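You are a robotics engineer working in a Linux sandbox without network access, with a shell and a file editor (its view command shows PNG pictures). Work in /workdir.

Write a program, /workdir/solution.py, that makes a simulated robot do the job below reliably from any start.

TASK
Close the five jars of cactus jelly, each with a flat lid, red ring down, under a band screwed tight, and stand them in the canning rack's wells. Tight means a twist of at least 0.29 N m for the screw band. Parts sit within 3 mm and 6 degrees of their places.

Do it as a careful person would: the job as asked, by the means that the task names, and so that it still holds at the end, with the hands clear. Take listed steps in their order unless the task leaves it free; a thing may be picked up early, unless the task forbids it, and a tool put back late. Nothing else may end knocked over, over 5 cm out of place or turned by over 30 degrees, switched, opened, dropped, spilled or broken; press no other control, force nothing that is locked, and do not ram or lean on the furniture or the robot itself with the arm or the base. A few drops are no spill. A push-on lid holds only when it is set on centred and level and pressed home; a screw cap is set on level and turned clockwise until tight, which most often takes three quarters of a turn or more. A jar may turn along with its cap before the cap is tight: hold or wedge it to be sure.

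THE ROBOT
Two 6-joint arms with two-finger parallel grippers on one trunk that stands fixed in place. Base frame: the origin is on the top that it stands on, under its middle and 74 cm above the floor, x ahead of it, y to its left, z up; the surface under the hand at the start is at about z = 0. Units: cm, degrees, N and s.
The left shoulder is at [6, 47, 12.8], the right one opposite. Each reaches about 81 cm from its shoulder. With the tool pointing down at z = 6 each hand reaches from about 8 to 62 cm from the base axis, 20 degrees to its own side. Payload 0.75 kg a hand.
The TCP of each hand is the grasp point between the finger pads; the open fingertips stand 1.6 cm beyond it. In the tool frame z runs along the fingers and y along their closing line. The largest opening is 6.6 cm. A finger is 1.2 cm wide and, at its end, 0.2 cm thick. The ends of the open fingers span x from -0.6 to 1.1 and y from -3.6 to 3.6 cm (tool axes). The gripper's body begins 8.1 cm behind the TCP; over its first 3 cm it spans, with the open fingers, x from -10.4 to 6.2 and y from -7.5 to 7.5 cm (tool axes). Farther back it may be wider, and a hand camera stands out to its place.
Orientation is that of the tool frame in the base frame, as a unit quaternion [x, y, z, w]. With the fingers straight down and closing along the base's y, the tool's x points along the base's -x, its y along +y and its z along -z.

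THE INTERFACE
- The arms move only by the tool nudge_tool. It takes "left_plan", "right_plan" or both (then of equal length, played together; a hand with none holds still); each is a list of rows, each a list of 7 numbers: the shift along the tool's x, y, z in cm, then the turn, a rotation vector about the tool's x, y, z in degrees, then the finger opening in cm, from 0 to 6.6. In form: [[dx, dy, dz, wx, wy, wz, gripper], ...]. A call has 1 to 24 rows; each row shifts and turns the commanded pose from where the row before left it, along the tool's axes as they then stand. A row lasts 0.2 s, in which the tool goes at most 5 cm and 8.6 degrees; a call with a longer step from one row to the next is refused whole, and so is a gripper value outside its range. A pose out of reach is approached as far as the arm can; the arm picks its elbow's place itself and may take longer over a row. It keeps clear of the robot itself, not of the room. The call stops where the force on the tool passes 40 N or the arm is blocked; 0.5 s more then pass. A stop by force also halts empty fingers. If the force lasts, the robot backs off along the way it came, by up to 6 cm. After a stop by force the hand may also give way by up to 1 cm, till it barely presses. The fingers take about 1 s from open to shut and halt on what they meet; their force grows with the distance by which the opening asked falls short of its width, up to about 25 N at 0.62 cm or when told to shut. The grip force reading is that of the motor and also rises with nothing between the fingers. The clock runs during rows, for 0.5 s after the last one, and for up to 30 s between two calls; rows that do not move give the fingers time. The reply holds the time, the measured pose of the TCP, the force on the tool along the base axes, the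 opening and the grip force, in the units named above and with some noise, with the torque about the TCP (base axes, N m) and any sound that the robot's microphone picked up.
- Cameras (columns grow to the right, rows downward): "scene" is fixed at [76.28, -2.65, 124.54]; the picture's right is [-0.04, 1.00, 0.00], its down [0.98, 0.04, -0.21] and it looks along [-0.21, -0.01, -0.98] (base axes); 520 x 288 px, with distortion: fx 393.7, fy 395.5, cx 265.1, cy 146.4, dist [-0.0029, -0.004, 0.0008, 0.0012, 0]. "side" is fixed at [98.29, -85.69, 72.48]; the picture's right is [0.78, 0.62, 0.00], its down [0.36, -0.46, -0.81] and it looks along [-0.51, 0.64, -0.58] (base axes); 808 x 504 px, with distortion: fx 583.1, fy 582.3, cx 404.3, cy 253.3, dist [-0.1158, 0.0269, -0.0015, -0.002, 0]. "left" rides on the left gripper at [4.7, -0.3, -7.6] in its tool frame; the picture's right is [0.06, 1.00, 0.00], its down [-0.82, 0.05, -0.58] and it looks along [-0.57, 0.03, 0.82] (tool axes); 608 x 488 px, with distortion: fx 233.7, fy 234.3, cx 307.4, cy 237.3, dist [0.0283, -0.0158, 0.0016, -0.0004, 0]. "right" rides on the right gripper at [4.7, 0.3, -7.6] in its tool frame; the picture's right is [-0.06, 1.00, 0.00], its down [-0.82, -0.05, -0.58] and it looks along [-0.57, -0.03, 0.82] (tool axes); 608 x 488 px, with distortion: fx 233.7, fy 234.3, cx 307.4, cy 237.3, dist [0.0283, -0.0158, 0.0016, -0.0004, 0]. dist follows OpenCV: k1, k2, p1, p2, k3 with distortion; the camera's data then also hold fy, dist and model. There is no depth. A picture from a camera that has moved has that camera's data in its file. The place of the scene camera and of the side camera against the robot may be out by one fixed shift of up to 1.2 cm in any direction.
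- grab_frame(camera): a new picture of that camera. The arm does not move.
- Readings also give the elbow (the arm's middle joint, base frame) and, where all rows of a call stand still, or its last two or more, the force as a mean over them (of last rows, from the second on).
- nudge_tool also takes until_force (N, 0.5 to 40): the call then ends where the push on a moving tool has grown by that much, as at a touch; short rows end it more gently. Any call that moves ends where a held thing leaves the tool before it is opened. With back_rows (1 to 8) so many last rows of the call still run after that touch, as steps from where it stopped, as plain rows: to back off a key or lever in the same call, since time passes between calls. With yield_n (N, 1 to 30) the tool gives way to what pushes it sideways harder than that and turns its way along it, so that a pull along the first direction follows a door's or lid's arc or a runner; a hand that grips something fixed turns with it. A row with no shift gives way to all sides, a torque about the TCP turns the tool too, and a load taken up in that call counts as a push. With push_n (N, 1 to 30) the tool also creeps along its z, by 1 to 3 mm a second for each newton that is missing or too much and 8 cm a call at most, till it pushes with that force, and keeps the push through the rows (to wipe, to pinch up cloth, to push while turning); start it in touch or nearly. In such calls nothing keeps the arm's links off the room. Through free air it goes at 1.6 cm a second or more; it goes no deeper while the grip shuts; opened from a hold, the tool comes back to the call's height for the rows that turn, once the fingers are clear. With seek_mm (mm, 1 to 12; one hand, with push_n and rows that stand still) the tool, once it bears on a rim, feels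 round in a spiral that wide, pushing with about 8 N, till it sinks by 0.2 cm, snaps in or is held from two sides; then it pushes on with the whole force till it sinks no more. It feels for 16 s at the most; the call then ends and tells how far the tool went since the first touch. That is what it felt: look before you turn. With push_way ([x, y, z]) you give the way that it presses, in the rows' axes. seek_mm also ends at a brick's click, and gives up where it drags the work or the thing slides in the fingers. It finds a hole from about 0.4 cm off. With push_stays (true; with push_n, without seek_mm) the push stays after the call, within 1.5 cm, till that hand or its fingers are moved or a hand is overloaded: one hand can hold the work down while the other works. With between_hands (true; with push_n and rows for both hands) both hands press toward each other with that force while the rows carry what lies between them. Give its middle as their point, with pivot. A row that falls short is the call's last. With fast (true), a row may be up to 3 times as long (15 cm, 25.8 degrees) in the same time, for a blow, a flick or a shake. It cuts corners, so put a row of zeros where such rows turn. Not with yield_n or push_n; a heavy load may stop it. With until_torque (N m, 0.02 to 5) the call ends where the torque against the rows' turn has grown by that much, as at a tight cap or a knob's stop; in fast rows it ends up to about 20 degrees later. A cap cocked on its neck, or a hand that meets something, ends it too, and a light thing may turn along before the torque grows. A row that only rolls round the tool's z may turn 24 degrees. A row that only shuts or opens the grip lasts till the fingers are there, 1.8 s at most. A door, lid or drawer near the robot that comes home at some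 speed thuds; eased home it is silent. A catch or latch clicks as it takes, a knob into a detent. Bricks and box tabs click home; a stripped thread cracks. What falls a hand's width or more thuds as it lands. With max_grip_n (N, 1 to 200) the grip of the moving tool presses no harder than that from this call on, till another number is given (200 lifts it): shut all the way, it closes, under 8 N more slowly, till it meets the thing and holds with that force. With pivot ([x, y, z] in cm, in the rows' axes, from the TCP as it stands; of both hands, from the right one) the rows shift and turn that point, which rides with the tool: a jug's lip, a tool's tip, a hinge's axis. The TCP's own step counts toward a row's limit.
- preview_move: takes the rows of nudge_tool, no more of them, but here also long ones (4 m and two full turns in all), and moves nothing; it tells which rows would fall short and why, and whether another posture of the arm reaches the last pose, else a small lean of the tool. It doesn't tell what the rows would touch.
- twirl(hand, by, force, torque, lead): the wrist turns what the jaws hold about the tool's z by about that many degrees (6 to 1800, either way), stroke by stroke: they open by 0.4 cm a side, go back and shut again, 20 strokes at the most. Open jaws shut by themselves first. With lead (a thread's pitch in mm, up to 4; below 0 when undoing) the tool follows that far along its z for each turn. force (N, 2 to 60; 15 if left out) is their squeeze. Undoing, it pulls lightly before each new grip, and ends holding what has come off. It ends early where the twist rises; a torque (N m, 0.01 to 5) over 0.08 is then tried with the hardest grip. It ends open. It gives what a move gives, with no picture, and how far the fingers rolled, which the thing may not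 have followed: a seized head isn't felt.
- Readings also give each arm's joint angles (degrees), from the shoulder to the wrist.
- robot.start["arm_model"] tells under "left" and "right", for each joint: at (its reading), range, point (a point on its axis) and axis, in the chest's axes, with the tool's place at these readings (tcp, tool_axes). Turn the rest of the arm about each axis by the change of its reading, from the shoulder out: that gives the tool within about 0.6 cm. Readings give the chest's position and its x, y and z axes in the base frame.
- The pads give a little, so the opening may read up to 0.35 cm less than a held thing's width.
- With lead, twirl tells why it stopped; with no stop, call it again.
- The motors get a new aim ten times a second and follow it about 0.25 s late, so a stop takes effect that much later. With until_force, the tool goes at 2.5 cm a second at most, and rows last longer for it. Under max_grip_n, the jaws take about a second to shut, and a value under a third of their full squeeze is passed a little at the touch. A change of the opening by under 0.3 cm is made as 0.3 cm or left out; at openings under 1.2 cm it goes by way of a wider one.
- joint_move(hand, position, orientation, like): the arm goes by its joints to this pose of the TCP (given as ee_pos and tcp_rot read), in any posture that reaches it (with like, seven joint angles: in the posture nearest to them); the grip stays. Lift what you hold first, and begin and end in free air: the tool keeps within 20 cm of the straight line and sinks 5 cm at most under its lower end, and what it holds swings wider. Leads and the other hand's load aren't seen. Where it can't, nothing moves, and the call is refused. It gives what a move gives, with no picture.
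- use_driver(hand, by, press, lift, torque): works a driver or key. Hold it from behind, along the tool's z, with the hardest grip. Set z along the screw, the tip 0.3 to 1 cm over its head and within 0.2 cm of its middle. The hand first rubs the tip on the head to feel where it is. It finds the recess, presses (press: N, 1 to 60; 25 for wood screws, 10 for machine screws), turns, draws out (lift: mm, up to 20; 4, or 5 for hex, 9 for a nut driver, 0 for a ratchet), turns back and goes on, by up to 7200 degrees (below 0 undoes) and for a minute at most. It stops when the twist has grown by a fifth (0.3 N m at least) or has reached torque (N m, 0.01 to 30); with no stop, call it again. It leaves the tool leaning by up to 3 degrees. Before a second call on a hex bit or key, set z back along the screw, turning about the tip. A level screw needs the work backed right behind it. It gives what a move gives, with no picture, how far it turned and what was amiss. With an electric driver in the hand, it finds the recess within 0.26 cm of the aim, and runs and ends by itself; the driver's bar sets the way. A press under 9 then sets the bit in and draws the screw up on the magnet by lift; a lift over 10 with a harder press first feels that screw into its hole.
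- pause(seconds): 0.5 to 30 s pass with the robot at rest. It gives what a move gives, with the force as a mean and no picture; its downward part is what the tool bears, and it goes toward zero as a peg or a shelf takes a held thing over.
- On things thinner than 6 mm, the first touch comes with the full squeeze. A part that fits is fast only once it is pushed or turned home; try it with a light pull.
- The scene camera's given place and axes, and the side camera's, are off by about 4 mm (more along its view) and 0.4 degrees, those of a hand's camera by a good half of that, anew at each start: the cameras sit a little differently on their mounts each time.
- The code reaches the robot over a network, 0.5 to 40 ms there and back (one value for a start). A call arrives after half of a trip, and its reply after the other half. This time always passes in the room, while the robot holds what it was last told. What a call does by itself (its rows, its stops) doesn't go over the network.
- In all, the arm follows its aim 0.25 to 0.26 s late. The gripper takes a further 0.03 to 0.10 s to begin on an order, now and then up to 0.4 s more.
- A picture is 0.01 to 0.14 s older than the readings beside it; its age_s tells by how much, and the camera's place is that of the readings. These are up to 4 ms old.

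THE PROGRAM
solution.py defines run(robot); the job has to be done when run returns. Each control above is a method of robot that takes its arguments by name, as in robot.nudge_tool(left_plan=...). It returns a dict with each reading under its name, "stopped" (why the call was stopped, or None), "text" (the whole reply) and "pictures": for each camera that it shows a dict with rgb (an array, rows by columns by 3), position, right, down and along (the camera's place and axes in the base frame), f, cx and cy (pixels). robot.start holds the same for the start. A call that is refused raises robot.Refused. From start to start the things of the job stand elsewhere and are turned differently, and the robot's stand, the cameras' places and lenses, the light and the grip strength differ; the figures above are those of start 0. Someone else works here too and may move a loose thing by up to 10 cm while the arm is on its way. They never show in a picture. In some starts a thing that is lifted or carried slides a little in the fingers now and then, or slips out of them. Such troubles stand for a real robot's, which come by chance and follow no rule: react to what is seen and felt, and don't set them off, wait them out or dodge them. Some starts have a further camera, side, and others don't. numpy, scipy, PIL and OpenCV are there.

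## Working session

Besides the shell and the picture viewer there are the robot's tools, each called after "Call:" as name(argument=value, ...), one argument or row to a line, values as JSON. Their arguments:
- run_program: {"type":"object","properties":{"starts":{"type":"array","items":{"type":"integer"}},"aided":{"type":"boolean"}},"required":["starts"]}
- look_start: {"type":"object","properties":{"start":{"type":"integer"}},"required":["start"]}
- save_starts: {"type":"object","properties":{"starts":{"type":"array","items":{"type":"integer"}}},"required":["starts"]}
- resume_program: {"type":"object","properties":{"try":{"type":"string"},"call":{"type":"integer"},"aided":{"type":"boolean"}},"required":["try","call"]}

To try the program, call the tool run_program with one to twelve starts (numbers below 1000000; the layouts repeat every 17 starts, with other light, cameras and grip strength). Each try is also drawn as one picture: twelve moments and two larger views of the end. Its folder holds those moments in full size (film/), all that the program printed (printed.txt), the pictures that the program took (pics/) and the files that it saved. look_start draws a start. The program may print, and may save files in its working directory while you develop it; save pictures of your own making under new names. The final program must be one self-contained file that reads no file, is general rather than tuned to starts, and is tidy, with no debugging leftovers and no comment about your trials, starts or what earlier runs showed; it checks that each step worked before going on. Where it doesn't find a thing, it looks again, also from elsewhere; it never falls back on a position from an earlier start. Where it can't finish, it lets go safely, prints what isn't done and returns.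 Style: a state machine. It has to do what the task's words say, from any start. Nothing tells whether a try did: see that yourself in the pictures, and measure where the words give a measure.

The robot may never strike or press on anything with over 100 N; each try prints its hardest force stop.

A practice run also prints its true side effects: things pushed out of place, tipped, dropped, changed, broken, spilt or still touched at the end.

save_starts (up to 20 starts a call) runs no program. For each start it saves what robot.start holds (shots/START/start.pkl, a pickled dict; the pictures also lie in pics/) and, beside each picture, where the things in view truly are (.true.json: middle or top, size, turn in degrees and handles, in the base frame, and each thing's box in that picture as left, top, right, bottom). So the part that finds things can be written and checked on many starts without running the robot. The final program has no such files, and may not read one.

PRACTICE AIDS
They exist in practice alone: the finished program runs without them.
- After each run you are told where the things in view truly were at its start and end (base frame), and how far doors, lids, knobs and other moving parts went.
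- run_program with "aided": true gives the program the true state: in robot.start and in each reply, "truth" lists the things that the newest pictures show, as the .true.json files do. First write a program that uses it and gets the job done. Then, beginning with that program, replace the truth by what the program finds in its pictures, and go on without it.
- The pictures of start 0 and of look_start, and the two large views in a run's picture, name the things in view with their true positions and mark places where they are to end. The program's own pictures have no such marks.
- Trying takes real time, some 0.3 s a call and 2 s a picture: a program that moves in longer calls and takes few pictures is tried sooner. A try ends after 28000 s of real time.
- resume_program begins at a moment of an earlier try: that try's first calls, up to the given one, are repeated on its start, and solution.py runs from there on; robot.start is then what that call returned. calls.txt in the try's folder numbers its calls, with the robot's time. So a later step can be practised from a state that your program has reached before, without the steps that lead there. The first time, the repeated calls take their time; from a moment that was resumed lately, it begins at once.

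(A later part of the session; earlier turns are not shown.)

Call:
run_program(
  starts=[0,1,2,3,4,5,7,8,9,13,15,16],
  aided=true,
)

```text
start 0: the program ran to its end; ended at 1677 s after 1064 calls; force stops 1, the hardest at 44 N; side effects: none; picture: runs/086_start0/film.png
truly, at the start (base frame, cm): canning rack middle [45.5, -4.0, 1.9], turned 92.0 degrees; jelly jar middle [60.8, -47.2, 5.8], turned -63.0 degrees; flat lid middle [59.2, 17.0, 2.4], turned 89.0 degrees; jelly jar middle [55.9, -27.6, 5.8], turned 163.0 degrees; flat lid middle [59.3, 27.4, 2.4], turned 89.0 degrees; jelly jar middle [45.8, -31.3, 5.8], turned 0.0 degrees; flat lid middle [59.4, 37.8, 2.4], turned 89.0 degrees; jelly jar middle [32.1, -56.2, 3.4], turned 2.0 degrees; flat lid middle [59.5, 48.2, 2.4], turned 89.0 degrees; jelly jar middle [35.0, -34.8, 5.8], turned -8.0 degrees; flat lid middle [48.2, 22.3, 2.4], turned 89.0 degrees; screw band middle [37.2, 17.2, 1.8], turned 89.0 degrees; screw band middle [35.6, 28.2, 1.8], turned -80.0 degrees; screw band middle [37.4, 38.0, 1.8], turned 89.0 degrees; screw band middle [32.9, 51.1, 1.5], turned 91.0 degrees; screw band middle [48.4, 44.2, 1.8], turned 45.0 degrees
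truly, at the end (base frame, cm): canning rack middle [45.6, -3.9, 1.9], turned 92.0 degrees; jelly jar middle [43.2, -11.9, 5.6], turned -12.0 degrees; flat lid middle [52.2, 1.2, 10.4], turned 37.0 degrees; jelly jar middle [42.9, 3.9, 5.6], turned -159.0 degrees; flat lid middle [42.9, 3.8, 10.4], turned 80.0 degrees; jelly jar middle [52.2, 1.2, 5.6], turned -4.0 degrees; flat lid middle [43.3, -11.9, 10.4], turned 35.0 degrees; jelly jar middle [52.7, -33.5, 5.8], turned 171.0 degrees; flat lid middle [59.5, 48.2, 2.4], turned 89.0 degrees; jelly jar middle [52.5, -8.5, 5.6], turned -77.0 degrees; flat lid middle [52.5, -8.5, 10.4], turned -32.0 degrees; screw band middle [52.2, 1.2, 10.0], turned -38.0 degrees; screw band middle [52.5, -8.5, 10.0], turned 55.0 degrees; screw band middle [42.9, 3.9, 10.0], turned -24.0 degrees; screw band middle [32.9, 51.2, 1.5], turned 92.0 degrees; screw band middle [43.2, -11.9, 10.0], turned -100.0 degrees
231 Trouble: stopped in row 1 (left hand): the force on the tool passed its limit at 44 N (the readings are from after the stop)
281 Trouble: the well is not where it was
291 Trouble: the well is not where it was
301 Trouble: the well is not where it was
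404 Trouble: the lid is not where it was
640 Trouble: the jar is not where it was
759 Trouble: the well is not where it was
769 Trouble: the well is not where it was
1059 Trouble: the right hand does not reach [37. 16. 14.]
1060 Trouble: the right hand does not reach [37. 16. 14.]
1060 Trouble: the right hand does not reach [37. 16. 14.]
1060 Trouble: the right hand does not reach [37. 16. 14.]
1060 Trouble: the right hand does not reach [37. 16. 14.]
1060 Trouble: the right hand does not reach [37. 16. 14.]
1060 Trouble: the right hand does not reach [37. 16. 14.]
1060 Trouble: the right hand does not reach [37. 16. 14.]
1060 Trouble: the right hand does not reach [37. 16. 14.]
1060 Trouble: the right hand does not reach [37. 16. 14.]
1060 Trouble: the right hand does not reach [37. 16. 14.]
1060 Trouble: the right hand does not reach [37. 16. 14.]
1064 Not done: 1 of the jars do not stand closed in the rack.

start 1: the program ran to its end; ended at 1981 s after 1287 calls; force stops 0; side effects: none; picture: runs/086_start1/film.png
truly, at the start (base frame, cm): canning rack middle [51.0, -10.0, 1.9], turned 90.0 degrees; jelly jar middle [47.8, -53.2, 5.8], turned 123.0 degrees; flat lid middle [63.2, 10.9, 2.4], turned 89.0 degrees; jelly jar middle [63.3, -47.1, 5.8], turned 151.0 degrees; flat lid middle [63.4, 21.3, 2.4], turned 89.0 degrees; jelly jar middle [51.7, -39.6, 5.8], turned 93.0 degrees; flat lid middle [63.6, 31.7, 2.4], turned 89.0 degrees; jelly jar middle [37.9, -53.9, 5.8], turned -5.0 degrees; flat lid middle [63.8, 42.1, 2.4], turned 89.0 degrees; jelly jar middle [36.1, -38.5, 5.8], turned 103.0 degrees; flat lid middle [52.3, 16.4, 2.4], turned 89.0 degrees; screw band middle [39.3, 8.8, 1.8], turned 162.0 degrees; screw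 band middle [36.3, 21.0, 1.8], turned -144.0 degrees; screw band middle [41.6, 32.2, 1.8], turned 89.0 degrees; screw band middle [42.0, 47.5, 1.7], turned -160.0 degrees; screw band middle [52.7, 37.2, 1.8], turned 89.0 degrees
truly, at the end (base frame, cm): canning rack middle [51.0, -10.0, 1.9], turned 90.0 degrees; jelly jar middle [42.9, -10.0, 5.6], turned 125.0 degrees; flat lid middle [57.8, -14.9, 10.4], turned -16.0 degrees; jelly jar middle [48.5, -17.8, 5.6], turned 114.0 degrees; flat lid middle [48.5, -17.8, 10.4], turned -16.0 degrees; jelly jar middle [57.7, -5.1, 5.6], turned 24.0 degrees; flat lid middle [42.9, -9.9, 10.4], turned -43.0 degrees; jelly jar middle [48.4, -2.2, 5.6], turned 8.0 degrees; flat lid middle [48.4, -2.1, 10.4], turned 9.0 degrees; jelly jar middle [57.8, -14.8, 5.6], turned 7.0 degrees; flat lid middle [57.7, -5.1, 10.4], turned -15.0 degrees; screw band middle [57.8, -14.8, 10.0], turned -18.0 degrees; screw band middle [57.7, -5.1, 10.0], turned 24.0 degrees; screw band middle [48.5, -17.8, 10.0], turned -108.0 degrees; screw band middle [48.4, -2.2, 10.0], turned 14.0 degrees; screw band middle [42.9, -10.0, 10.0], turned -139.0 degrees
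987 Trouble: stopped in row 4 (left hand): the held thing left the tool
1287 All jars stand closed in the rack.

start 2: the program ran to its end; ended at 1266 s after 835 calls; force stops 1, the hardest at 40 N; side effects: none; picture: runs/086_start2/film.png
truly, at the start (base frame, cm): canning rack middle [55.5, -9.0, 1.9], turned 93.0 degrees; jelly jar middle [68.1, -48.8, 5.8], turned -105.0 degrees; flat lid middle [65.7, 12.2, 2.4], turned 93.0 degrees; jelly jar middle [58.4, -34.9, 5.8], turned 167.0 degrees; flat lid middle [65.2, 22.6, 2.4], turned 93.0 degrees; jelly jar middle [40.2, -53.3, 5.8], turned 61.0 degrees; flat lid middle [64.7, 33.0, 2.4], turned 93.0 degrees; jelly jar middle [39.1, -41.6, 5.8], turned -70.0 degrees; flat lid middle [64.2, 43.4, 2.4], turned 93.0 degrees; jelly jar middle [46.8, -31.1, 5.8], turned -178.0 degrees; flat lid middle [54.5, 16.9, 2.4], turned 93.0 degrees; screw band middle [43.7, 11.2, 1.8], turned 93.0 degrees; screw band middle [43.0, 26.4, 1.8], turned 92.0 degrees; screw band middle [52.9, 26.4, 1.8], turned -67.0 degrees; screw band middle [39.0, 43.7, 1.8], turned -158.0 degrees; screw band middle [53.5, 37.7, 1.8], turned 93.0 degrees
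truly, at the end (base frame, cm): canning rack middle [55.5, -9.0, 1.9], turned 93.0 degrees; jelly jar middle [42.0, 0.0, 3.5], turned -27.0 degrees; flat lid middle [52.6, -1.1, 10.4], turned 69.0 degrees; jelly jar middle [62.4, -13.4, 5.6], turned 149.0 degrees; flat lid middle [62.4, -13.4, 10.4], turned 11.0 degrees; jelly jar middle [40.2, -53.3, 5.8], turned 61.0 degrees; flat lid middle [40.2, -4.5, 3.7], turned -21.0 degrees; jelly jar middle [61.9, -3.7, 5.6], turned -94.0 degrees; flat lid middle [64.3, 43.4, 2.4], turned 93.0 degrees; jelly jar middle [52.7, -1.2, 5.6], turned -171.0 degrees; flat lid middle [61.8, -3.6, 10.4], turned 31.0 degrees; screw band middle [62.4, -13.4, 10.0], turned -98.0 degrees; screw band middle [61.9, -3.7, 10.0], turned -71.0 degrees; screw band middle [52.7, -1.2, 10.0], turned 180.0 degrees; screw band middle [39.0, 43.7, 1.8], turned -158.0 degrees; screw band middle [40.3, -4.1, 3.6], turned -25.0 degrees
98 Trouble: the jar is not where it was
157 Trouble: stopped in row 7 (left hand): the held thing left the tool
830 Trouble: stopped in row 6 (right hand): the force on the tool passed its limit at 40 N (the readings are from after the stop)
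831 Trouble: the right hand does not reach [45. 11. 14.]
831 Trouble: the right hand does not reach [45. 11. 14.]
831 Trouble: the right hand does not reach [45. 11. 14.]
831 Trouble: the right hand does not reach [45. 11. 14.]
831 Trouble: the right hand does not reach [45. 11. 14.]
831 Trouble: the right hand does not reach [45. 11. 14.]
831 Trouble: the right hand does not reach [45. 11. 14.]
831 Trouble: the right hand does not reach [45. 11. 14.]
831 Trouble: the right hand does not reach [45. 11. 14.]
831 Trouble: the right hand does not reach [45. 11. 14.]
831 Trouble: the right hand does not reach [45. 11. 14.]
835 Not done: 2 of the jars do not stand closed in the rack.

start 3: the program ran to its end; ended at 1425 s after 941 calls; force stops 0; side effects: none; picture: runs/086_start3/film.png
truly, at the start (base frame, cm): canning rack middle [52.1, -4.1, 1.9], turned 3.0 degrees; jelly jar middle [50.8, -49.0, 5.8], turned 145.0 degrees; flat lid middle [59.4, 18.0, 2.4], turned 93.0 degrees; jelly jar middle [61.6, -28.0, 5.8], turned 7.0 degrees; flat lid middle [58.8, 28.4, 2.4], turned 93.0 degrees; jelly jar middle [61.4, -47.4, 5.8], turned 71.0 degrees; flat lid middle [58.3, 38.8, 2.4], turned 93.0 degrees; jelly jar middle [34.2, -26.4, 5.8], turned 8.0 degrees; flat lid middle [57.7, 49.2, 2.4], turned 93.0 degrees; jelly jar middle [46.3, -23.2, 5.8], turned 15.0 degrees; flat lid middle [48.1, 22.6, 2.4], turned 93.0 degrees; screw band middle [37.4, 16.8, 1.8], turned 93.0 degrees; screw band middle [34.0, 27.2, 1.8], turned -111.0 degrees; screw band middle [36.3, 37.6, 1.8], turned 93.0 degrees; screw band middle [32.9, 47.8, 1.8], turned 4.0 degrees; screw band middle [47.0, 43.4, 1.8], turned 93.0 degrees
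truly, at the end (base frame, cm): canning rack middle [52.1, -4.1, 1.9], turned 3.0 degrees; jelly jar middle [50.8, -49.0, 5.8], turned 145.0 degrees; flat lid middle [47.8, -10.9, 10.4], turned -14.0 degrees; jelly jar middle [47.8, -11.0, 5.6], turned -40.0 degrees; flat lid middle [59.8, -0.9, 10.4], turned 6.0 degrees; jelly jar middle [59.8, -0.9, 5.6], turned 132.0 degrees; flat lid middle [44.2, -2.1, 10.4], turned -21.0 degrees; jelly jar middle [44.1, -2.1, 5.6], turned 2.0 degrees; flat lid middle [57.8, 49.1, 2.4], turned 93.0 degrees; jelly jar middle [57.4, -10.4, 5.6], turned -8.0 degrees; flat lid middle [57.4, -10.4, 10.4], turned 10.0 degrees; screw band middle [47.8, -11.0, 10.0], turned -98.0 degrees; screw band middle [57.4, -10.4, 10.0], turned 73.0 degrees; screw band middle [44.1, -2.1, 10.0], turned -115.0 degrees; screw band middle [33.0, 47.7, 1.8], turned 4.0 degrees; screw band middle [59.8, -0.9, 10.0], turned -109.0 degrees
539 Trouble: stopped in row 1 (left hand): the held thing left the tool
937 Trouble: stopped in row 1 (left hand): the arm was blocked
937 Trouble: the left hand does not reach [65. -5. 17.]
937 Trouble: the left hand does not reach [65. -5. 17.]
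937 Trouble: the left hand does not reach [65. -5. 17.]
937 Trouble: the left hand does not reach [65. -5. 17.]
937 Trouble: the left hand does not reach [65. -5. 17.]
937 Trouble: the left hand does not reach [65. -5. 17.]
937 Trouble: the left hand does not reach [65. -5. 17.]
937 Trouble: the left hand does not reach [65. -5. 17.]
937 Trouble: the left hand does not reach [65. -5. 17.]
937 Trouble: the left hand does not reach [65. -5. 17.]
937 Trouble: the left hand does not reach [65. -5. 17.]
941 Not done: 2 of the jars do not stand closed in the rack.

start 4: the program ran to its end; ended at 1690 s after 1144 calls; force stops 0; side effects: none; picture: runs/086_start4/film.png
truly, at the start (base frame, cm): canning rack middle [48.2, -8.7, 1.9], turned 89.0 degrees; jelly jar middle [50.2, -28.9, 5.8], turned -85.0 degrees; flat lid middle [62.1, 10.5, 2.4], turned 88.0 degrees; jelly jar middle [43.3, -47.5, 5.8], turned -151.0 degrees; flat lid middle [62.5, 20.8, 2.4], turned 88.0 degrees; jelly jar middle [67.0, -29.1, 5.8], turned -114.0 degrees; flat lid middle [63.0, 31.2, 2.4], turned 88.0 degrees; jelly jar middle [64.4, -62.7, 3.4], turned 6.0 degrees; flat lid middle [63.4, 41.6, 2.4], turned 88.0 degrees; jelly jar middle [40.5, -29.8, 5.8], turned -89.0 degrees; flat lid middle [51.3, 16.1, 2.4], turned 88.0 degrees; screw band middle [40.1, 11.4, 1.8], turned 88.0 degrees; screw band middle [42.7, 20.8, 1.8], turned 170.0 degrees; screw band middle [41.0, 32.1, 1.8], turned 88.0 degrees; screw band middle [38.7, 43.9, 1.8], turned -144.0 degrees; screw band middle [52.4, 47.4, 1.6], turned -34.0 degrees
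truly, at the end (base frame, cm): canning rack middle [48.2, -8.7, 1.9], turned 89.0 degrees; jelly jar middle [54.9, -13.5, 5.6], turned -91.0 degrees; flat lid middle [45.7, -16.6, 10.4], turned 26.0 degrees; jelly jar middle [39.9, -8.8, 5.6], turned -163.0 degrees; flat lid middle [55.1, -3.9, 10.4], turned 18.0 degrees; jelly jar middle [55.1, -3.8, 5.6], turned -115.0 degrees; flat lid middle [39.9, -8.8, 10.4], turned 0.0 degrees; jelly jar middle [45.7, -0.9, 5.6], turned -159.0 degrees; flat lid middle [45.7, -0.9, 10.4], turned 19.0 degrees; jelly jar middle [45.7, -16.6, 5.6], turned -120.0 degrees; flat lid middle [54.8, -13.5, 10.4], turned 29.0 degrees; screw band middle [55.1, -3.8, 10.0], turned -62.0 degrees; screw band middle [54.9, -13.5, 10.0], turned 19.0 degrees; screw band middle [45.7, -16.6, 10.0], turned -83.0 degrees; screw band middle [39.9, -8.8, 10.0], turned 21.0 degrees; screw band middle [45.7, -0.9, 10.0], turned 157.0 degrees
1144 All jars stand closed in the rack.

start 5: the program ran to its end; ended at 2128 s after 1380 calls; force stops 0; side effects: none; picture: runs/086_start5/film.png
truly, at the start (base frame, cm): canning rack middle [48.9, -11.1, 1.9], turned 87.0 degrees; jelly jar middle [49.4, -53.8, 5.8], turned -8.0 degrees; flat lid middle [64.0, 13.1, 2.4], turned 92.0 degrees; jelly jar middle [60.7, -30.5, 5.8], turned 121.0 degrees; flat lid middle [63.6, 23.5, 2.4], turned 92.0 degrees; jelly jar middle [60.8, -51.4, 5.8], turned 140.0 degrees; flat lid middle [63.3, 33.9, 2.4], turned 92.0 degrees; jelly jar middle [39.4, -52.1, 5.8], turned -86.0 degrees; flat lid middle [63.0, 44.3, 2.4], turned 92.0 degrees; jelly jar middle [42.0, -37.1, 5.8], turned 132.0 degrees; flat lid middle [52.8, 17.9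, 2.4], turned 92.0 degrees; screw band middle [39.4, 10.7, 1.8], turned -171.0 degrees; screw band middle [35.4, 22.6, 1.7], turned -179.0 degrees; screw band middle [41.3, 33.2, 1.8], turned 92.0 degrees; screw band middle [36.4, 45.8, 1.6], turned -128.0 degrees; screw band middle [52.9, 37.8, 1.8], turned 75.0 degrees
truly, at the end (base frame, cm): canning rack middle [49.0, -11.2, 1.9], turned 87.0 degrees; jelly jar middle [48.4, 12.4, 4.5], turned 89.0 degrees; flat lid middle [46.1, -18.9, 10.4], turned -29.0 degrees; jelly jar middle [55.5, -16.3, 5.6], turned 97.0 degrees; flat lid middle [56.0, -6.6, 10.4], turned -23.0 degrees; jelly jar middle [46.9, -3.1, 5.6], turned -168.0 degrees; flat lid middle [46.9, -3.1, 10.4], turned 23.0 degrees; jelly jar middle [56.0, -6.6, 5.6], turned -138.0 degrees; flat lid middle [53.1, 12.9, 4.7], turned 89.0 degrees; jelly jar middle [46.2, -18.9, 5.6], turned 60.0 degrees; flat lid middle [55.5, -16.3, 10.4], turned 12.0 degrees; screw band middle [46.2, -18.9, 10.0], turned -13.0 degrees; screw band middle [55.5, -16.3, 10.0], turned 8.0 degrees; screw band middle [56.0, -6.6, 10.0], turned -123.0 degrees; screw band middle [52.7, 12.8, 4.6], turned 94.0 degrees; screw band middle [46.9, -3.1, 10.0], turned -96.0 degrees
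469 Trouble: the jar does not go into its ring
997 Trouble: the lid does not sit in the fingers as it should
1115 Trouble: stopped in row 7 (left hand): the held thing left the tool
1120 Trouble: the jar in work is not seen
1124 Trouble: the jar in work is not seen
1128 Trouble: the jar in work is not seen
1132 Trouble: the jar in work is not seen
1193 Trouble: no further jar is seen
1255 Trouble: no further jar is seen
1317 Trouble: no further jar is seen
1379 Trouble: no further jar is seen
1380 Not done: 1 of the jars do not stand closed in the rack.

start 7: the program ran to its end; ended at 1940 s after 1236 calls; force stops 0; side effects: none; picture: runs/086_start7/film.png
truly, at the start (base frame, cm): canning rack middle [49.3, -11.5, 1.9], turned 84.0 degrees; jelly jar middle [52.9, -35.5, 5.8], turned 135.0 degrees; flat lid middle [62.4, 11.2, 2.4], turned 88.0 degrees; jelly jar middle [67.9, -33.0, 5.8], turned -100.0 degrees; flat lid middle [62.7, 21.6, 2.4], turned 88.0 degrees; jelly jar middle [51.3, -53.7, 5.8], turned 16.0 degrees; flat lid middle [63.0, 32.0, 2.4], turned 88.0 degrees; jelly jar middle [42.1, -47.2, 5.8], turned 172.0 degrees; flat lid middle [63.3, 42.4, 2.4], turned 88.0 degrees; jelly jar middle [28.3, -37.9, 3.4], turned 91.0 degrees; flat lid middle [51.6, 16.7, 2.4], turned 88.0 degrees; screw band middle [39.5, 34.6, 1.8], turned 151.0 degrees; screw band middle [40.3, 13.5, 1.8], turned 47.0 degrees; screw band middle [50.6, 26.4, 1.8], turned 11.0 degrees; screw band middle [51.4, 47.2, 1.8], turned -169.0 degrees; screw band middle [52.2, 37.5, 1.8], turned 88.0 degrees
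truly, at the end (base frame, cm): canning rack middle [49.3, -11.5, 1.9], turned 84.0 degrees; jelly jar middle [55.4, -17.0, 5.6], turned 81.0 degrees; flat lid middle [46.0, -19.0, 10.4], turned -7.0 degrees; jelly jar middle [46.0, -19.0, 5.6], turned -139.0 degrees; flat lid middle [56.3, -7.4, 10.4], turned -1.0 degrees; jelly jar middle [41.1, -10.6, 5.6], turned -6.0 degrees; flat lid middle [41.2, -10.7, 10.4], turned -19.0 degrees; jelly jar middle [56.3, -7.4, 5.6], turned 148.0 degrees; flat lid middle [47.5, -3.4, 10.4], turned -47.0 degrees; jelly jar middle [47.4, -3.4, 5.6], turned 156.0 degrees; flat lid middle [55.5, -16.9, 10.4], turned -7.0 degrees; screw band middle [56.3, -7.4, 10.0], turned -36.0 degrees; screw band middle [55.4, -17.0, 10.0], turned -127.0 degrees; screw band middle [46.0, -19.0, 10.0], turned 168.0 degrees; screw band middle [47.4, -3.4, 10.0], turned -43.0 degrees; screw band middle [41.1, -10.6, 10.0], turned -116.0 degrees
938 Trouble: the right hand has no room to take the next part
950 Trouble: the right hand has no room to take the next part
961 Trouble: the right hand has no room to take the next part
974 Trouble: the right hand has no room to take the next part
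985 Trouble: the right hand has no room to take the next part
996 Trouble: the right hand has no room to take the next part
1007 Trouble: the right hand has no room to take the next part
1236 All jars stand closed in the rack.

start 8: the program ran to its end; ended at 2554 s after 1656 calls; force stops 0; side effects: none; picture: runs/086_start8/film.png
truly, at the start (base frame, cm): canning rack middle [54.5, -9.8, 1.9], turned 87.0 degrees; jelly jar middle [55.3, -52.2, 5.8], turned -106.0 degrees; flat lid middle [63.9, 11.5, 2.4], turned 90.0 degrees; jelly jar middle [57.1, -29.0, 5.8], turned 12.0 degrees; flat lid middle [63.8, 21.9, 2.4], turned 90.0 degrees; jelly jar middle [68.3, -33.8, 5.8], turned -177.0 degrees; flat lid middle [63.8, 32.3, 2.4], turned 90.0 degrees; jelly jar middle [42.1, -50.7, 5.8], turned 152.0 degrees; flat lid middle [63.7, 42.7, 2.4], turned 90.0 degrees; jelly jar middle [42.7, -33.0, 5.8], turned 167.0 degrees; flat lid middle [52.8, 16.7, 2.4], turned 90.0 degrees; screw band middle [41.9, 11.4, 1.8], turned 90.0 degrees; screw band middle [41.8, 21.8, 1.8], turned 90.0 degrees; screw band middle [41.8, 32.2, 1.8], turned 90.0 degrees; screw band middle [39.1, 44.2, 1.8], turned -120.0 degrees; screw band middle [52.7, 37.5, 1.8], turned 90.0 degrees
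truly, at the end (base frame, cm): canning rack middle [54.6, -9.9, 1.9], turned 87.0 degrees; jelly jar middle [51.8, -17.6, 5.6], turned -148.0 degrees; flat lid middle [61.5, -5.3, 10.4], turned 53.0 degrees; jelly jar middle [23.0, 13.8, 3.5], turned -148.0 degrees; flat lid middle [61.0, -15.0, 10.4], turned 15.0 degrees; jelly jar middle [61.0, -15.0, 5.6], turned -157.0 degrees; flat lid middle [51.7, -17.6, 10.4], turned -21.0 degrees; jelly jar middle [46.4, -9.5, 5.6], turned 159.0 degrees; flat lid middle [46.4, -9.5, 10.4], turned -30.0 degrees; jelly jar middle [61.5, -5.3, 5.6], turned -122.0 degrees; flat lid middle [20.4, 17.8, 3.7], turned -147.0 degrees; screw band middle [61.5, -5.3, 10.0], turned -40.0 degrees; screw band middle [20.6, 17.4, 3.6], turned -155.0 degrees; screw band middle [61.0, -15.0, 10.0], turned -75.0 degrees; screw band middle [46.4, -9.5, 10.0], turned 26.0 degrees; screw band middle [51.8, -17.6, 10.0], turned -114.0 degrees
228 Trouble: the closed jar is not where it was
232 Trouble: the jar in work is not seen
236 Trouble: the jar in work is not seen
240 Trouble: the jar in work is not seen
244 Trouble: the jar in work is not seen
640 Trouble: the well is not where it was
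650 Trouble: the well is not where it was
865 Trouble: the well is not where it was
1093 Trouble: the well is not where it was
1159 Trouble: no further jar is seen
1221 Trouble: no further jar is seen
1283 Trouble: no further jar is seen
1345 Trouble: no further jar is seen
1407 Trouble: no further jar is seen
1469 Trouble: no further jar is seen
1531 Trouble: no further jar is seen
1593 Trouble: no further jar is seen
1655 Trouble: no further jar is seen
1656 Not done: 1 of the jars do not stand closed in the rack.

start 9: the program ran to its end; ended at 798 s after 513 calls; force stops 0; side effects: none; picture: runs/086_start9/film.png
truly, at the start (base frame, cm): canning rack middle [44.7, -3.4, 1.9], turned 91.0 degrees; jelly jar middle [58.0, -49.3, 5.8], turned -140.0 degrees; flat lid middle [57.7, 17.5, 2.4], turned 88.0 degrees; jelly jar middle [60.8, -32.0, 5.8], turned -30.0 degrees; flat lid middle [58.0, 27.9, 2.4], turned 88.0 degrees; jelly jar middle [32.1, -32.5, 5.8], turned -136.0 degrees; flat lid middle [58.3, 38.3, 2.4], turned 88.0 degrees; jelly jar middle [47.2, -44.8, 5.8], turned 37.0 degrees; flat lid middle [58.6, 48.7, 2.4], turned 88.0 degrees; jelly jar middle [42.5, -24.7, 5.8], turned 4.0 degrees; flat lid middle [46.9, 23.0, 2.4], turned 88.0 degrees; screw band middle [35.7, 18.1, 1.8], turned 88.0 degrees; screw band middle [30.3, 27.6, 1.8], turned -171.0 degrees; screw band middle [48.6, 32.6, 1.8], turned -115.0 degrees; screw band middle [30.9, 51.9, 1.5], turned 7.0 degrees; screw band middle [46.2, 49.7, 1.8], turned -10.0 degrees
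truly, at the end (base frame, cm): canning rack middle [44.7, -3.4, 1.9], turned 91.0 degrees; jelly jar middle [58.0, -49.3, 5.8], turned -140.0 degrees; flat lid middle [51.8, -8.1, 10.4], turned 3.0 degrees; jelly jar middle [33.6, 15.7, 6.1], turned 18.0 degrees; flat lid middle [58.0, 27.9, 2.4], turned 88.0 degrees; jelly jar middle [51.7, -8.0, 5.6], turned -158.0 degrees; flat lid middle [58.3, 38.3, 2.4], turned 88.0 degrees; jelly jar middle [47.2, -44.8, 5.8], turned 37.0 degrees; flat lid middle [58.6, 48.7, 2.4], turned 88.0 degrees; jelly jar middle [42.0, 4.4, 5.6], turned 57.0 degrees; flat lid middle [41.9, 4.5, 10.4], turned 30.0 degrees; screw band middle [40.2, 40.1, 1.8], turned 120.0 degrees; screw band middle [42.0, 4.4, 10.0], turned 42.0 degrees; screw band middle [51.7, -8.0, 10.0], turned 50.0 degrees; screw band middle [30.8, 51.9, 1.5], turned 6.0 degrees; screw band middle [46.2, 49.6, 1.8], turned -10.0 degrees
227 Trouble: the well is not where it was
237 Trouble: the well is not where it was
363 Trouble: the jar is not where it was
370 Trouble: the jar is not where it was
511 Trouble: the right hand does not reach [34. 18. 15.]
511 Trouble: the right hand does not reach [34. 18. 16.]
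511 Trouble: the right hand does not reach [34. 18. 16.]
511 Trouble: the right hand does not reach [34. 18. 16.]
511 Trouble: the right hand does not reach [34. 18. 16.]
511 Trouble: the right hand does not reach [34. 18. 16.]
511 Trouble: the right hand does not reach [34. 18. 16.]
511 Trouble: the right hand does not reach [34. 18. 16.]
511 Trouble: the right hand does not reach [34. 18. 16.]
511 Trouble: the right hand does not reach [34. 18. 16.]
511 Trouble: the right hand does not reach [34. 18. 16.]
511 Trouble: the right hand does not reach [34. 18. 16.]
513 Not done: 3 of the jars do not stand closed in the rack.

start 13: the program ran to its end; ended at 1364 s after 878 calls; force stops 3, the hardest at 40 N; side effects: cj jar1 broken; cj jar2 is still touched; cj band2 is still touched; cj band1 is still touched; picture: runs/086_start13/film.png
truly, at the start (base frame, cm): canning rack middle [57.1, -9.4, 1.9], turned 179.0 degrees; jelly jar middle [53.3, -39.3, 5.8], turned 122.0 degrees; flat lid middle [64.0, 11.0, 2.4], turned 93.0 degrees; jelly jar middle [67.5, -29.2, 5.8], turned -5.0 degrees; flat lid middle [63.5, 21.4, 2.4], turned 93.0 degrees; jelly jar middle [48.1, -49.1, 5.8], turned -86.0 degrees; flat lid middle [62.9, 31.8, 2.4], turned 93.0 degrees; jelly jar middle [64.1, -38.1, 5.8], turned -3.0 degrees; flat lid middle [62.4, 42.2, 2.4], turned 93.0 degrees; jelly jar middle [57.0, -52.0, 5.8], turned -179.0 degrees; flat lid middle [52.8, 15.6, 2.4], turned 93.0 degrees; screw band middle [42.1, 9.9, 1.8], turned 93.0 degrees; screw band middle [36.5, 20.2, 1.8], turned 110.0 degrees; screw band middle [34.7, 31.0, 1.7], turned -168.0 degrees; screw band middle [40.4, 41.0, 1.8], turned 93.0 degrees; screw band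 middle [51.9, 41.0, 1.8], turned 18.0 degrees
truly, at the end (base frame, cm): canning rack middle [57.1, -9.4, 1.9], turned 179.0 degrees; jelly jar middle [57.1, -17.7, 5.6], turned 99.0 degrees; flat lid middle [57.1, -17.7, 10.4], turned -18.0 degrees; jelly jar middle [1287.1, -1495.4, -6069.9], turned -9.0 degrees; flat lid middle [61.0, -3.8, 11.6], turned 10.0 degrees; jelly jar middle [61.6, -3.3, 6.8], turned -100.0 degrees; flat lid middle [63.0, 31.8, 2.4], turned 93.0 degrees; jelly jar middle [64.8, -12.2, 5.6], turned -27.0 degrees; flat lid middle [62.4, 42.2, 2.4], turned 93.0 degrees; jelly jar middle [57.0, -52.0, 5.8], turned -179.0 degrees; flat lid middle [64.8, -12.1, 10.4], turned -1.0 degrees; screw band middle [57.1, -17.7, 10.0], turned -99.0 degrees; screw band middle [64.8, -12.2, 10.0], turned -72.0 degrees; screw band middle [61.0, -3.8, 11.1], turned 20.0 degrees; screw band middle [40.5, 41.1, 1.8], turned 93.0 degrees; screw band middle [52.0, 41.1, 1.8], turned 18.0 degrees
86 Trouble: stopped in row 5 (right hand): the held thing left the tool
371 Trouble: the lid is not where it was
873 Trouble: stopped in row 4 (right hand): the force on the tool passed its limit at 40 N (the readings are from after the stop)
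874 Trouble: stopped in row 8 (right hand): the force on the tool passed its limit at 40 N (the readings are from after the stop)
874 Trouble: the right hand does not reach [62.  0. 15.]
874 Trouble: the right hand does not reach [62.  0. 15.]
874 Trouble: the right hand does not reach [62.  0. 15.]
874 Trouble: the right hand does not reach [62.  0. 15.]
874 Trouble: the right hand does not reach [62.  0. 15.]
874 Trouble: the right hand does not reach [62.  0. 15.]
874 Trouble: the right hand does not reach [62.  0. 15.]
874 Trouble: the right hand does not reach [62.  0. 15.]
874 Trouble: the right hand does not reach [62.  0. 15.]
874 Trouble: the right hand does not reach [62.  0. 15.]
878 Not done: 3 of the jars do not stand closed in the rack.

start 15: the program ran to its end; ended at 2663 s after 1757 calls; force stops 0; side effects: none; picture: runs/086_start15/film.png
truly, at the start (base frame, cm): canning rack middle [47.9, -4.5, 1.9], turned 91.0 degrees; jelly jar middle [31.8, -34.9, 5.8], turned 115.0 degrees; flat lid middle [60.5, 16.0, 2.4], turned 92.0 degrees; jelly jar middle [47.0, -23.3, 5.8], turned -22.0 degrees; flat lid middle [60.1, 26.4, 2.4], turned 92.0 degrees; jelly jar middle [56.6, -48.6, 5.8], turned -134.0 degrees; flat lid middle [59.6, 36.8, 2.4], turned 92.0 degrees; jelly jar middle [44.9, -58.4, 3.4], turned -177.0 degrees; flat lid middle [59.2, 47.2, 2.4], turned 92.0 degrees; jelly jar middle [33.1, -58.5, 3.4], turned 1.0 degrees; flat lid middle [49.3, 20.7, 2.4], turned 92.0 degrees; screw band middle [38.5, 15.0, 1.8], turned 92.0 degrees; screw band middle [38.1, 25.4, 1.8], turned 92.0 degrees; screw band middle [37.8, 38.3, 1.8], turned 86.0 degrees; screw band middle [30.8, 51.1, 1.4], turned -2.0 degrees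; screw band middle [41.9, 49.5, 1.8], turned 66.0 degrees
truly, at the end (base frame, cm): canning rack middle [48.1, -4.4, 1.9], turned 92.0 degrees; jelly jar middle [45.7, -12.4, 5.6], turned 99.0 degrees; flat lid middle [45.6, -12.4, 10.4], turned 30.0 degrees; jelly jar middle [48.6, 15.2, 4.5], turned -97.0 degrees; flat lid middle [54.9, -8.9, 10.4], turned 46.0 degrees; jelly jar middle [54.9, -8.9, 5.6], turned -95.0 degrees; flat lid middle [54.7, 0.6, 10.4], turned 20.0 degrees; jelly jar middle [45.3, 3.3, 5.6], turned 2.0 degrees; flat lid middle [45.3, 3.4, 10.4], turned 31.0 degrees; jelly jar middle [54.7, 0.7, 5.6], turned 66.0 degrees; flat lid middle [53.4, 14.7, 4.6], turned -92.0 degrees; screw band middle [45.7, -12.4, 10.0], turned -56.0 degrees; screw band middle [52.9, 14.8, 4.6], turned -97.0 degrees; screw band middle [54.9, -8.9, 10.0], turned -65.0 degrees; screw band middle [45.3, 3.3, 10.0], turned -168.0 degrees; screw band middle [54.7, 0.7, 10.0], turned -122.0 degrees
243 Trouble: stopped in row 7 (right hand): the held thing left the tool
248 Trouble: the jar in work is not seen
252 Trouble: the jar in work is not seen
256 Trouble: the jar in work is not seen
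260 Trouble: the jar in work is not seen
306 Trouble: the jar is not where it was
501 Trouble: the well is not where it was
714 Trouble: the well is not where it was
1260 Trouble: no further jar is seen
1322 Trouble: no further jar is seen
1384 Trouble: no further jar is seen
1446 Trouble: no further jar is seen
1508 Trouble: no further jar is seen
1570 Trouble: no further jar is seen
1632 Trouble: no further jar is seen
1694 Trouble: no further jar is seen
1756 Trouble: no further jar is seen
1757 Not done: 1 of the jars do not stand closed in the rack.

start 16: the program ran to its end; ended at 1226 s after 823 calls; force stops 0; side effects: none; picture: runs/086_start16/film.png
truly, at the start (base frame, cm): canning rack middle [48.7, -11.3, 1.9], turned 92.0 degrees; jelly jar middle [55.6, -53.9, 5.8], turned 127.0 degrees; flat lid middle [62.5, 8.7, 2.4], turned 88.0 degrees; jelly jar middle [69.2, -29.4, 5.8], turned 64.0 degrees; flat lid middle [62.9, 19.1, 2.4], turned 88.0 degrees; jelly jar middle [59.1, -32.8, 5.8], turned -78.0 degrees; flat lid middle [63.3, 29.5, 2.4], turned 88.0 degrees; jelly jar middle [37.7, -51.6, 5.8], turned -97.0 degrees; flat lid middle [63.7, 39.9, 2.4], turned 88.0 degrees; jelly jar middle [44.3, -39.1, 5.8], turned 75.0 degrees; flat lid middle [51.7, 14.3, 2.4], turned 88.0 degrees; screw band middle [40.5, 9.6, 1.8], turned 88.0 degrees; screw band middle [38.5, 21.0, 1.8], turned 85.0 degrees; screw band middle [41.1, 31.7, 1.8], turned 89.0 degrees; screw band middle [38.9, 42.1, 1.8], turned -118.0 degrees; screw band middle [53.3, 45.3, 1.7], turned 24.0 degrees
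truly, at the end (base frame, cm): canning rack middle [48.7, -11.3, 1.9], turned 92.0 degrees; jelly jar middle [55.6, -53.9, 5.8], turned 127.0 degrees; flat lid middle [40.9, 2.3, 0.6], turned -149.0 degrees; jelly jar middle [25.5, 12.6, 3.4], turned -173.0 degrees; flat lid middle [33.1, 19.3, 3.3], turned -5.0 degrees; jelly jar middle [27.4, 22.9, 3.4], turned 17.0 degrees; flat lid middle [45.0, 9.7, 1.2], turned 109.0 degrees; jelly jar middle [40.5, 6.7, 4.5], turned -95.0 degrees; flat lid middle [16.2, 19.1, 0.2], turned 41.0 degrees; jelly jar middle [32.3, 14.8, 5.3], turned 137.0 degrees; flat lid middle [30.1, 31.7, 0.2], turned -132.0 degrees; screw band middle [51.5, 26.4, 1.8], turned 117.0 degrees; screw band middle [42.1, 24.2, 1.8], turned 82.0 degrees; screw band middle [41.1, 31.7, 1.8], turned 89.0 degrees; screw band middle [38.9, 42.1, 1.8], turned -118.0 degrees; screw band middle [53.3, 45.3, 1.7], turned 24.0 degrees
136 Trouble: the jar in work is not seen
140 Trouble: the jar in work is not seen
144 Trouble: the jar in work is not seen
148 Trouble: the jar in work is not seen
152 Trouble: the jar in work is not seen
249 Trouble: the jar in work is not seen
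253 Trouble: the jar in work is not seen
257 Trouble: the jar in work is not seen
261 Trouble: the jar in work is not seen
265 Trouble: the jar in work is not seen
374 Trouble: the jar in work is not seen
378 Trouble: the jar in work is not seen
382 Trouble: the jar in work is not seen
386 Trouble: the jar in work is not seen
390 Trouble: the jar in work is not seen
500 Trouble: the jar in work is not seen
504 Trouble: the jar in work is not seen
573 Trouble: the jar is not where it was
578 Trouble: the jar in work is not seen
603 Trouble: the jar is not where it was
631 Trouble: the jar is not where it was
664 Trouble: the jar is not where it was
698 Trouble: the jar is not where it was
729 Trouble: the jar is not where it was
758 Trouble: the jar is not where it was
791 Trouble: the jar is not where it was
819 Trouble: the jar is not where it was
823 Not done: 5 of the jars do not stand closed in the rack.
```

```bash
cd /workdir; f(){ awk -v a=$2 -v b=$3 '$1>=a && $1<=b' runs/086_start$1/log.txt | grep -v "^[0-9]*   roll" | cut -c1-230; }; echo S0; f 0 1040 1060 | head -20; echo S2; f 2 805 831 | head -30; echo S3; f 3 915 937 | head -24; echo S9; f 9 490 511 | head -20; echo S13; f 13 850 874 | head -30
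```

```text
S0
1040 hold jar q 0.54 0.56 moved [-0.17 -0.02 -0.  ] 0.2 w 6.21 24.5 ahead/up [-1.63  2.12] True
1040 hold jar [ 52.11 -33.75  13.52] lean 0.2 q 0.54 0.56 | true [51.9, -33.7, 8.8] d [ 0.21 -0.03 -0.08] tilt 0
1046 == next_step t 1650 real 2471
1046 == take_jar t 1650 real 2471
1048 examine jar [ 52.32 -33.62  10.47] lean 0.2 q 0.99 1.00 | true [52.2, -33.6, 5.8] d [ 0.11 -0.02 -0.13] tilt 0
1051 examine jar [ 52.33 -33.6   10.51] lean 0.3 q 0.73 1.00 | true [52.2, -33.6, 5.8] d [ 0.12 -0.02 -0.09] tilt 0
1056 at [-0.07  0.1   0.02] [2.  1.  3.1]
1059 hold jar q 0.54 0.43 moved [-0.31 -0.24 -0.16] 3.7 w 6.12 25.1 ahead/up [-2.18  1.57] True
1059 hold jar [ 52.03 -33.67  13.29] lean 3.7 q 0.54 0.43 | true [52.0, -33.4, 8.6] d [ 0.19  0.   -0.1 ] tilt 4
1059 == bring_jar t 1666 real 2485
1059 Trouble: the right hand does not reach [37. 16. 14.]
1059 == regroup t 1666 real 2485
1060 == bring_jar t 1668 real 2487
1060 Trouble: the right hand does not reach [37. 16. 14.]
1060 == regroup t 1668 real 2487
1060 == bring_jar t 1668 real 2487
1060 Trouble: the right hand does not reach [37. 16. 14.]
1060 == regroup t 1668 real 2488
1060 == bring_jar t 1668 real 2488
1060 Trouble: the right hand does not reach [37. 16. 14.]
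S2
807 work shows band off 0.05 rise 0.49 lean 0.9
807 top band [45.34 11.32 11.38] lean 0.9 q 0.67 1.00 | true [45.7, 10.5, 10.2] d [-0.35  0.81  0.35] tilt 0
807 == inspect_closed_jar t 1226 real 1835
809 work shows band off 0.00 rise 0.48 lean 1.0
809 top band [45.34 11.32 11.37] lean 1.0 q 0.70 1.00 | true [45.7, 10.5, 10.2] d [-0.35  0.8   0.34] tilt 0
809 plan [('0.45', 4, 'r', 54), ('0.73', 3, 'l', 54)]
809 == take_closed_jar t 1228 real 1839
812 well 4 [ 53.32 -16.4    3.65] moved [0.13 0.02 0.  ] [ 0.    0.   -0.15] {3: 0.62, 4: 0.63}
816 closed [-0.11 -0.36 -0.39] q 0.68 0.84
819 closed [ 0.06  0.02 -0.03] q 0.68 0.71
827 at [0.03 0.03 0.16] [1.3 2.7 2.6]
829 == stow t 1257 real 1867
829   ! little room right 0.84
830   ! stop 830 ['right_ee_pos: [47.18, 13.24, 11.95]', 'right_contact_force: [-1.4, -1.8, -2.6]', 'right_gripper_width: 6.19', 'right_elbow: [21.5, -24.01, 25.6]', "right joints allow a turn about the tool's z of: [170.0, -170.0
830 Trouble: stopped in row 6 (right hand): the force on the tool passed its limit at 40 N (the readings are from after the stop)
830 == regroup t 1258 real 1870
831 == bring_jar t 1261 real 1874
831 Trouble: the right hand does not reach [45. 11. 14.]
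831 == regroup t 1261 real 1874
831 == bring_jar t 1261 real 1874
831 Trouble: the right hand does not reach [45. 11. 14.]
831 == regroup t 1261 real 1874
831 == bring_jar t 1261 real 1874
831 Trouble: the right hand does not reach [45. 11. 14.]
831 == regroup t 1261 real 1874
831 == bring_jar t 1261 real 1874
831 Trouble: the right hand does not reach [45. 11. 14.]
831 == regroup t 1261 real 1874
831 == bring_jar t 1261 real 1874
831 Trouble: the right hand does not reach [45. 11. 14.]
S3
919 at [ 0.07  0.03 -0.04] [ 0.8 -0.8  2.6]
921 == stow t 1394 real 2033
921   ! little room left 1.48
930 probe [ 0.07 -0.07  0.  ] foot [ 0.39 -0.33 -0.46] F [ 4.5 -2.9  0.4] 6.12
934   ! 934 ['row 1 (row 1: the arm is stretched; short by 1.2 cm and 1.0 degrees)']
934 probe [ 0.45 -0.4   0.  ] foot [ 1.02 -0.81  5.61] F [-1.9  1.9 -4. ] 6.12
935   ! 935 ['row 2 (row 2: the arm is stretched; short by 3.5 cm and 2.0 degrees)']
936   ! 936 ['row 2 (row 2: the arm is stretched; short by 4.2 cm and 3.0 degrees)']
937   ! 937 ['row 1 (row 1: the arm is stretched; short by 1.6 cm and 5.0 degrees)']
937   ! stop 937 ['left_ee_pos: [64.4, -3.14, 13.46]', 'left_contact_force: [10.3, -8.8, -9.7]', 'left_gripper_width: 6.12', 'left_elbow: [28.81, 27.59, 19.09]', 'left hand out of reach, approached as far as the arm can: row 1 (ro
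937 Trouble: stopped in row 1 (left hand): the arm was blocked
937 == regroup t 1421 real 2094
937 Trouble: the left hand does not reach [65. -5. 17.]
937 == regroup t 1421 real 2094
937 Trouble: the left hand does not reach [65. -5. 17.]
937 == regroup t 1421 real 2094
937 Trouble: the left hand does not reach [65. -5. 17.]
937 == regroup t 1421 real 2094
937 Trouble: the left hand does not reach [65. -5. 17.]
937 == regroup t 1421 real 2094
937 Trouble: the left hand does not reach [65. -5. 17.]
937 == regroup t 1421 real 2094
937 Trouble: the left hand does not reach [65. -5. 17.]
937 == regroup t 1421 real 2094
S9
497 at [ 0.03 -0.01 -0.12] [1.2 0.5 3.2]
500 hold jar q 0.33 0.42 moved [0.08 0.   0.08] 0.6 w 6.16 33.8 ahead/up [-1.8   1.84] True
500 hold jar q 0.33 0.42 moved [0.08 0.   0.08] 0.6 w 6.16 33.8 ahead/up [-1.8   1.84] True
500 hold jar [ 61.09 -31.6   13.95] lean 0.4 q 0.33 0.42 | true [60.8, -31.9, 8.9] d [0.31 0.33 0.25] tilt 1
500 == bring_jar t 771 real 1152
505 hold jar q 0.29 0.40 moved [ 0.04 -0.36  0.04] 2.7 w 6.16 33.2 ahead/up [-2.15  1.89] True
505 hold jar q 0.32 0.59 moved [ 0.1  -0.27  1.06] 8.0 w 6.16 33.2 ahead/up [-2.06  2.91] True
505 hold jar [34.24 18.21 14.8 ] lean 7.9 q 0.32 0.59 | true [33.9, 17.9, 8.9] d [0.06 0.91 1.15] tilt 0
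511 Trouble: the right hand does not reach [34. 18. 15.]
511 == regroup t 796 real 1192
511 Trouble: the right hand does not reach [34. 18. 16.]
511 == regroup t 796 real 1192
511 Trouble: the right hand does not reach [34. 18. 16.]
511 == regroup t 796 real 1192
511 Trouble: the right hand does not reach [34. 18. 16.]
511 == regroup t 796 real 1192
511 Trouble: the right hand does not reach [34. 18. 16.]
511 == regroup t 796 real 1192
511 Trouble: the right hand does not reach [34. 18. 16.]
511 == regroup t 796 real 1192
S13
851 work shows band off 0.23 rise 0.54 lean 2.0
851 top band [50.54 -2.45 10.94] lean 2.0 q 0.71 1.00 | true [52.3, -2.6, 10.0] d [-1.79  0.16  0.11] tilt 0
851 plan [('0.50', 1, 'r', 54), ('0.38', 3, 'l', 62), ('0.56', 2, 'l', 54)]
851 == take_closed_jar t 1319 real 2102
854 well 1 [60.21 -2.68  3.65] moved [-0.2   0.24  0.  ] [-0.    0.   -0.04] {1: 0.66}
856 closed [-0.17 -0.02 -0.2 ] q 0.84 0.89
859 closed [ 0.02  0.09 -0.04] q 0.80 0.71
868 at [ 0.08 -0.01 -0.13] [0.7 1.1 3.7]
870 == stow t 1349 real 2135
870   ! little room right 0.54
873   ! stop 873 ['right_ee_pos: [62.97, 1.08, 11.55]', 'right_contact_force: [-11.5, -7.5, -4.0]', 'right_gripper_width: 6.18', 'right_elbow: [29.38, -30.1, 22.78]', "right joints allow a turn about the tool's z of: [210.0, -140.
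873 Trouble: stopped in row 4 (right hand): the force on the tool passed its limit at 40 N (the readings are from after the stop)
873 == regroup t 1355 real 2147
874   ! stop 874 ['right_ee_pos: [62.42, 0.32, 13.19]', 'right_contact_force: [-6.1, -3.1, -5.3]', 'right_gripper_width: 6.18', 'right_elbow: [29.48, -30.01, 22.41]', "right joints allow a turn about the tool's z of: [200.0, -140.
874 Trouble: stopped in row 8 (right hand): the force on the tool passed its limit at 40 N (the readings are from after the stop)
874 == regroup t 1358 real 2152
874 Trouble: the right hand does not reach [62.  0. 15.]
874 == regroup t 1358 real 2152
874 Trouble: the right hand does not reach [62.  0. 15.]
874 == regroup t 1358 real 2152
874 Trouble: the right hand does not reach [62.  0. 15.]
874 == regroup t 1358 real 2152
874 Trouble: the right hand does not reach [62.  0. 15.]
874 == regroup t 1358 real 2152
874 Trouble: the right hand does not reach [62.  0. 15.]
874 == regroup t 1358 real 2152
874 Trouble: the right hand does not reach [62.  0. 15.]
874 == regroup t 1358 real 2152
874 Trouble: the right hand does not reach [62.  0. 15.]
874 == regroup t 1358 real 2152
```

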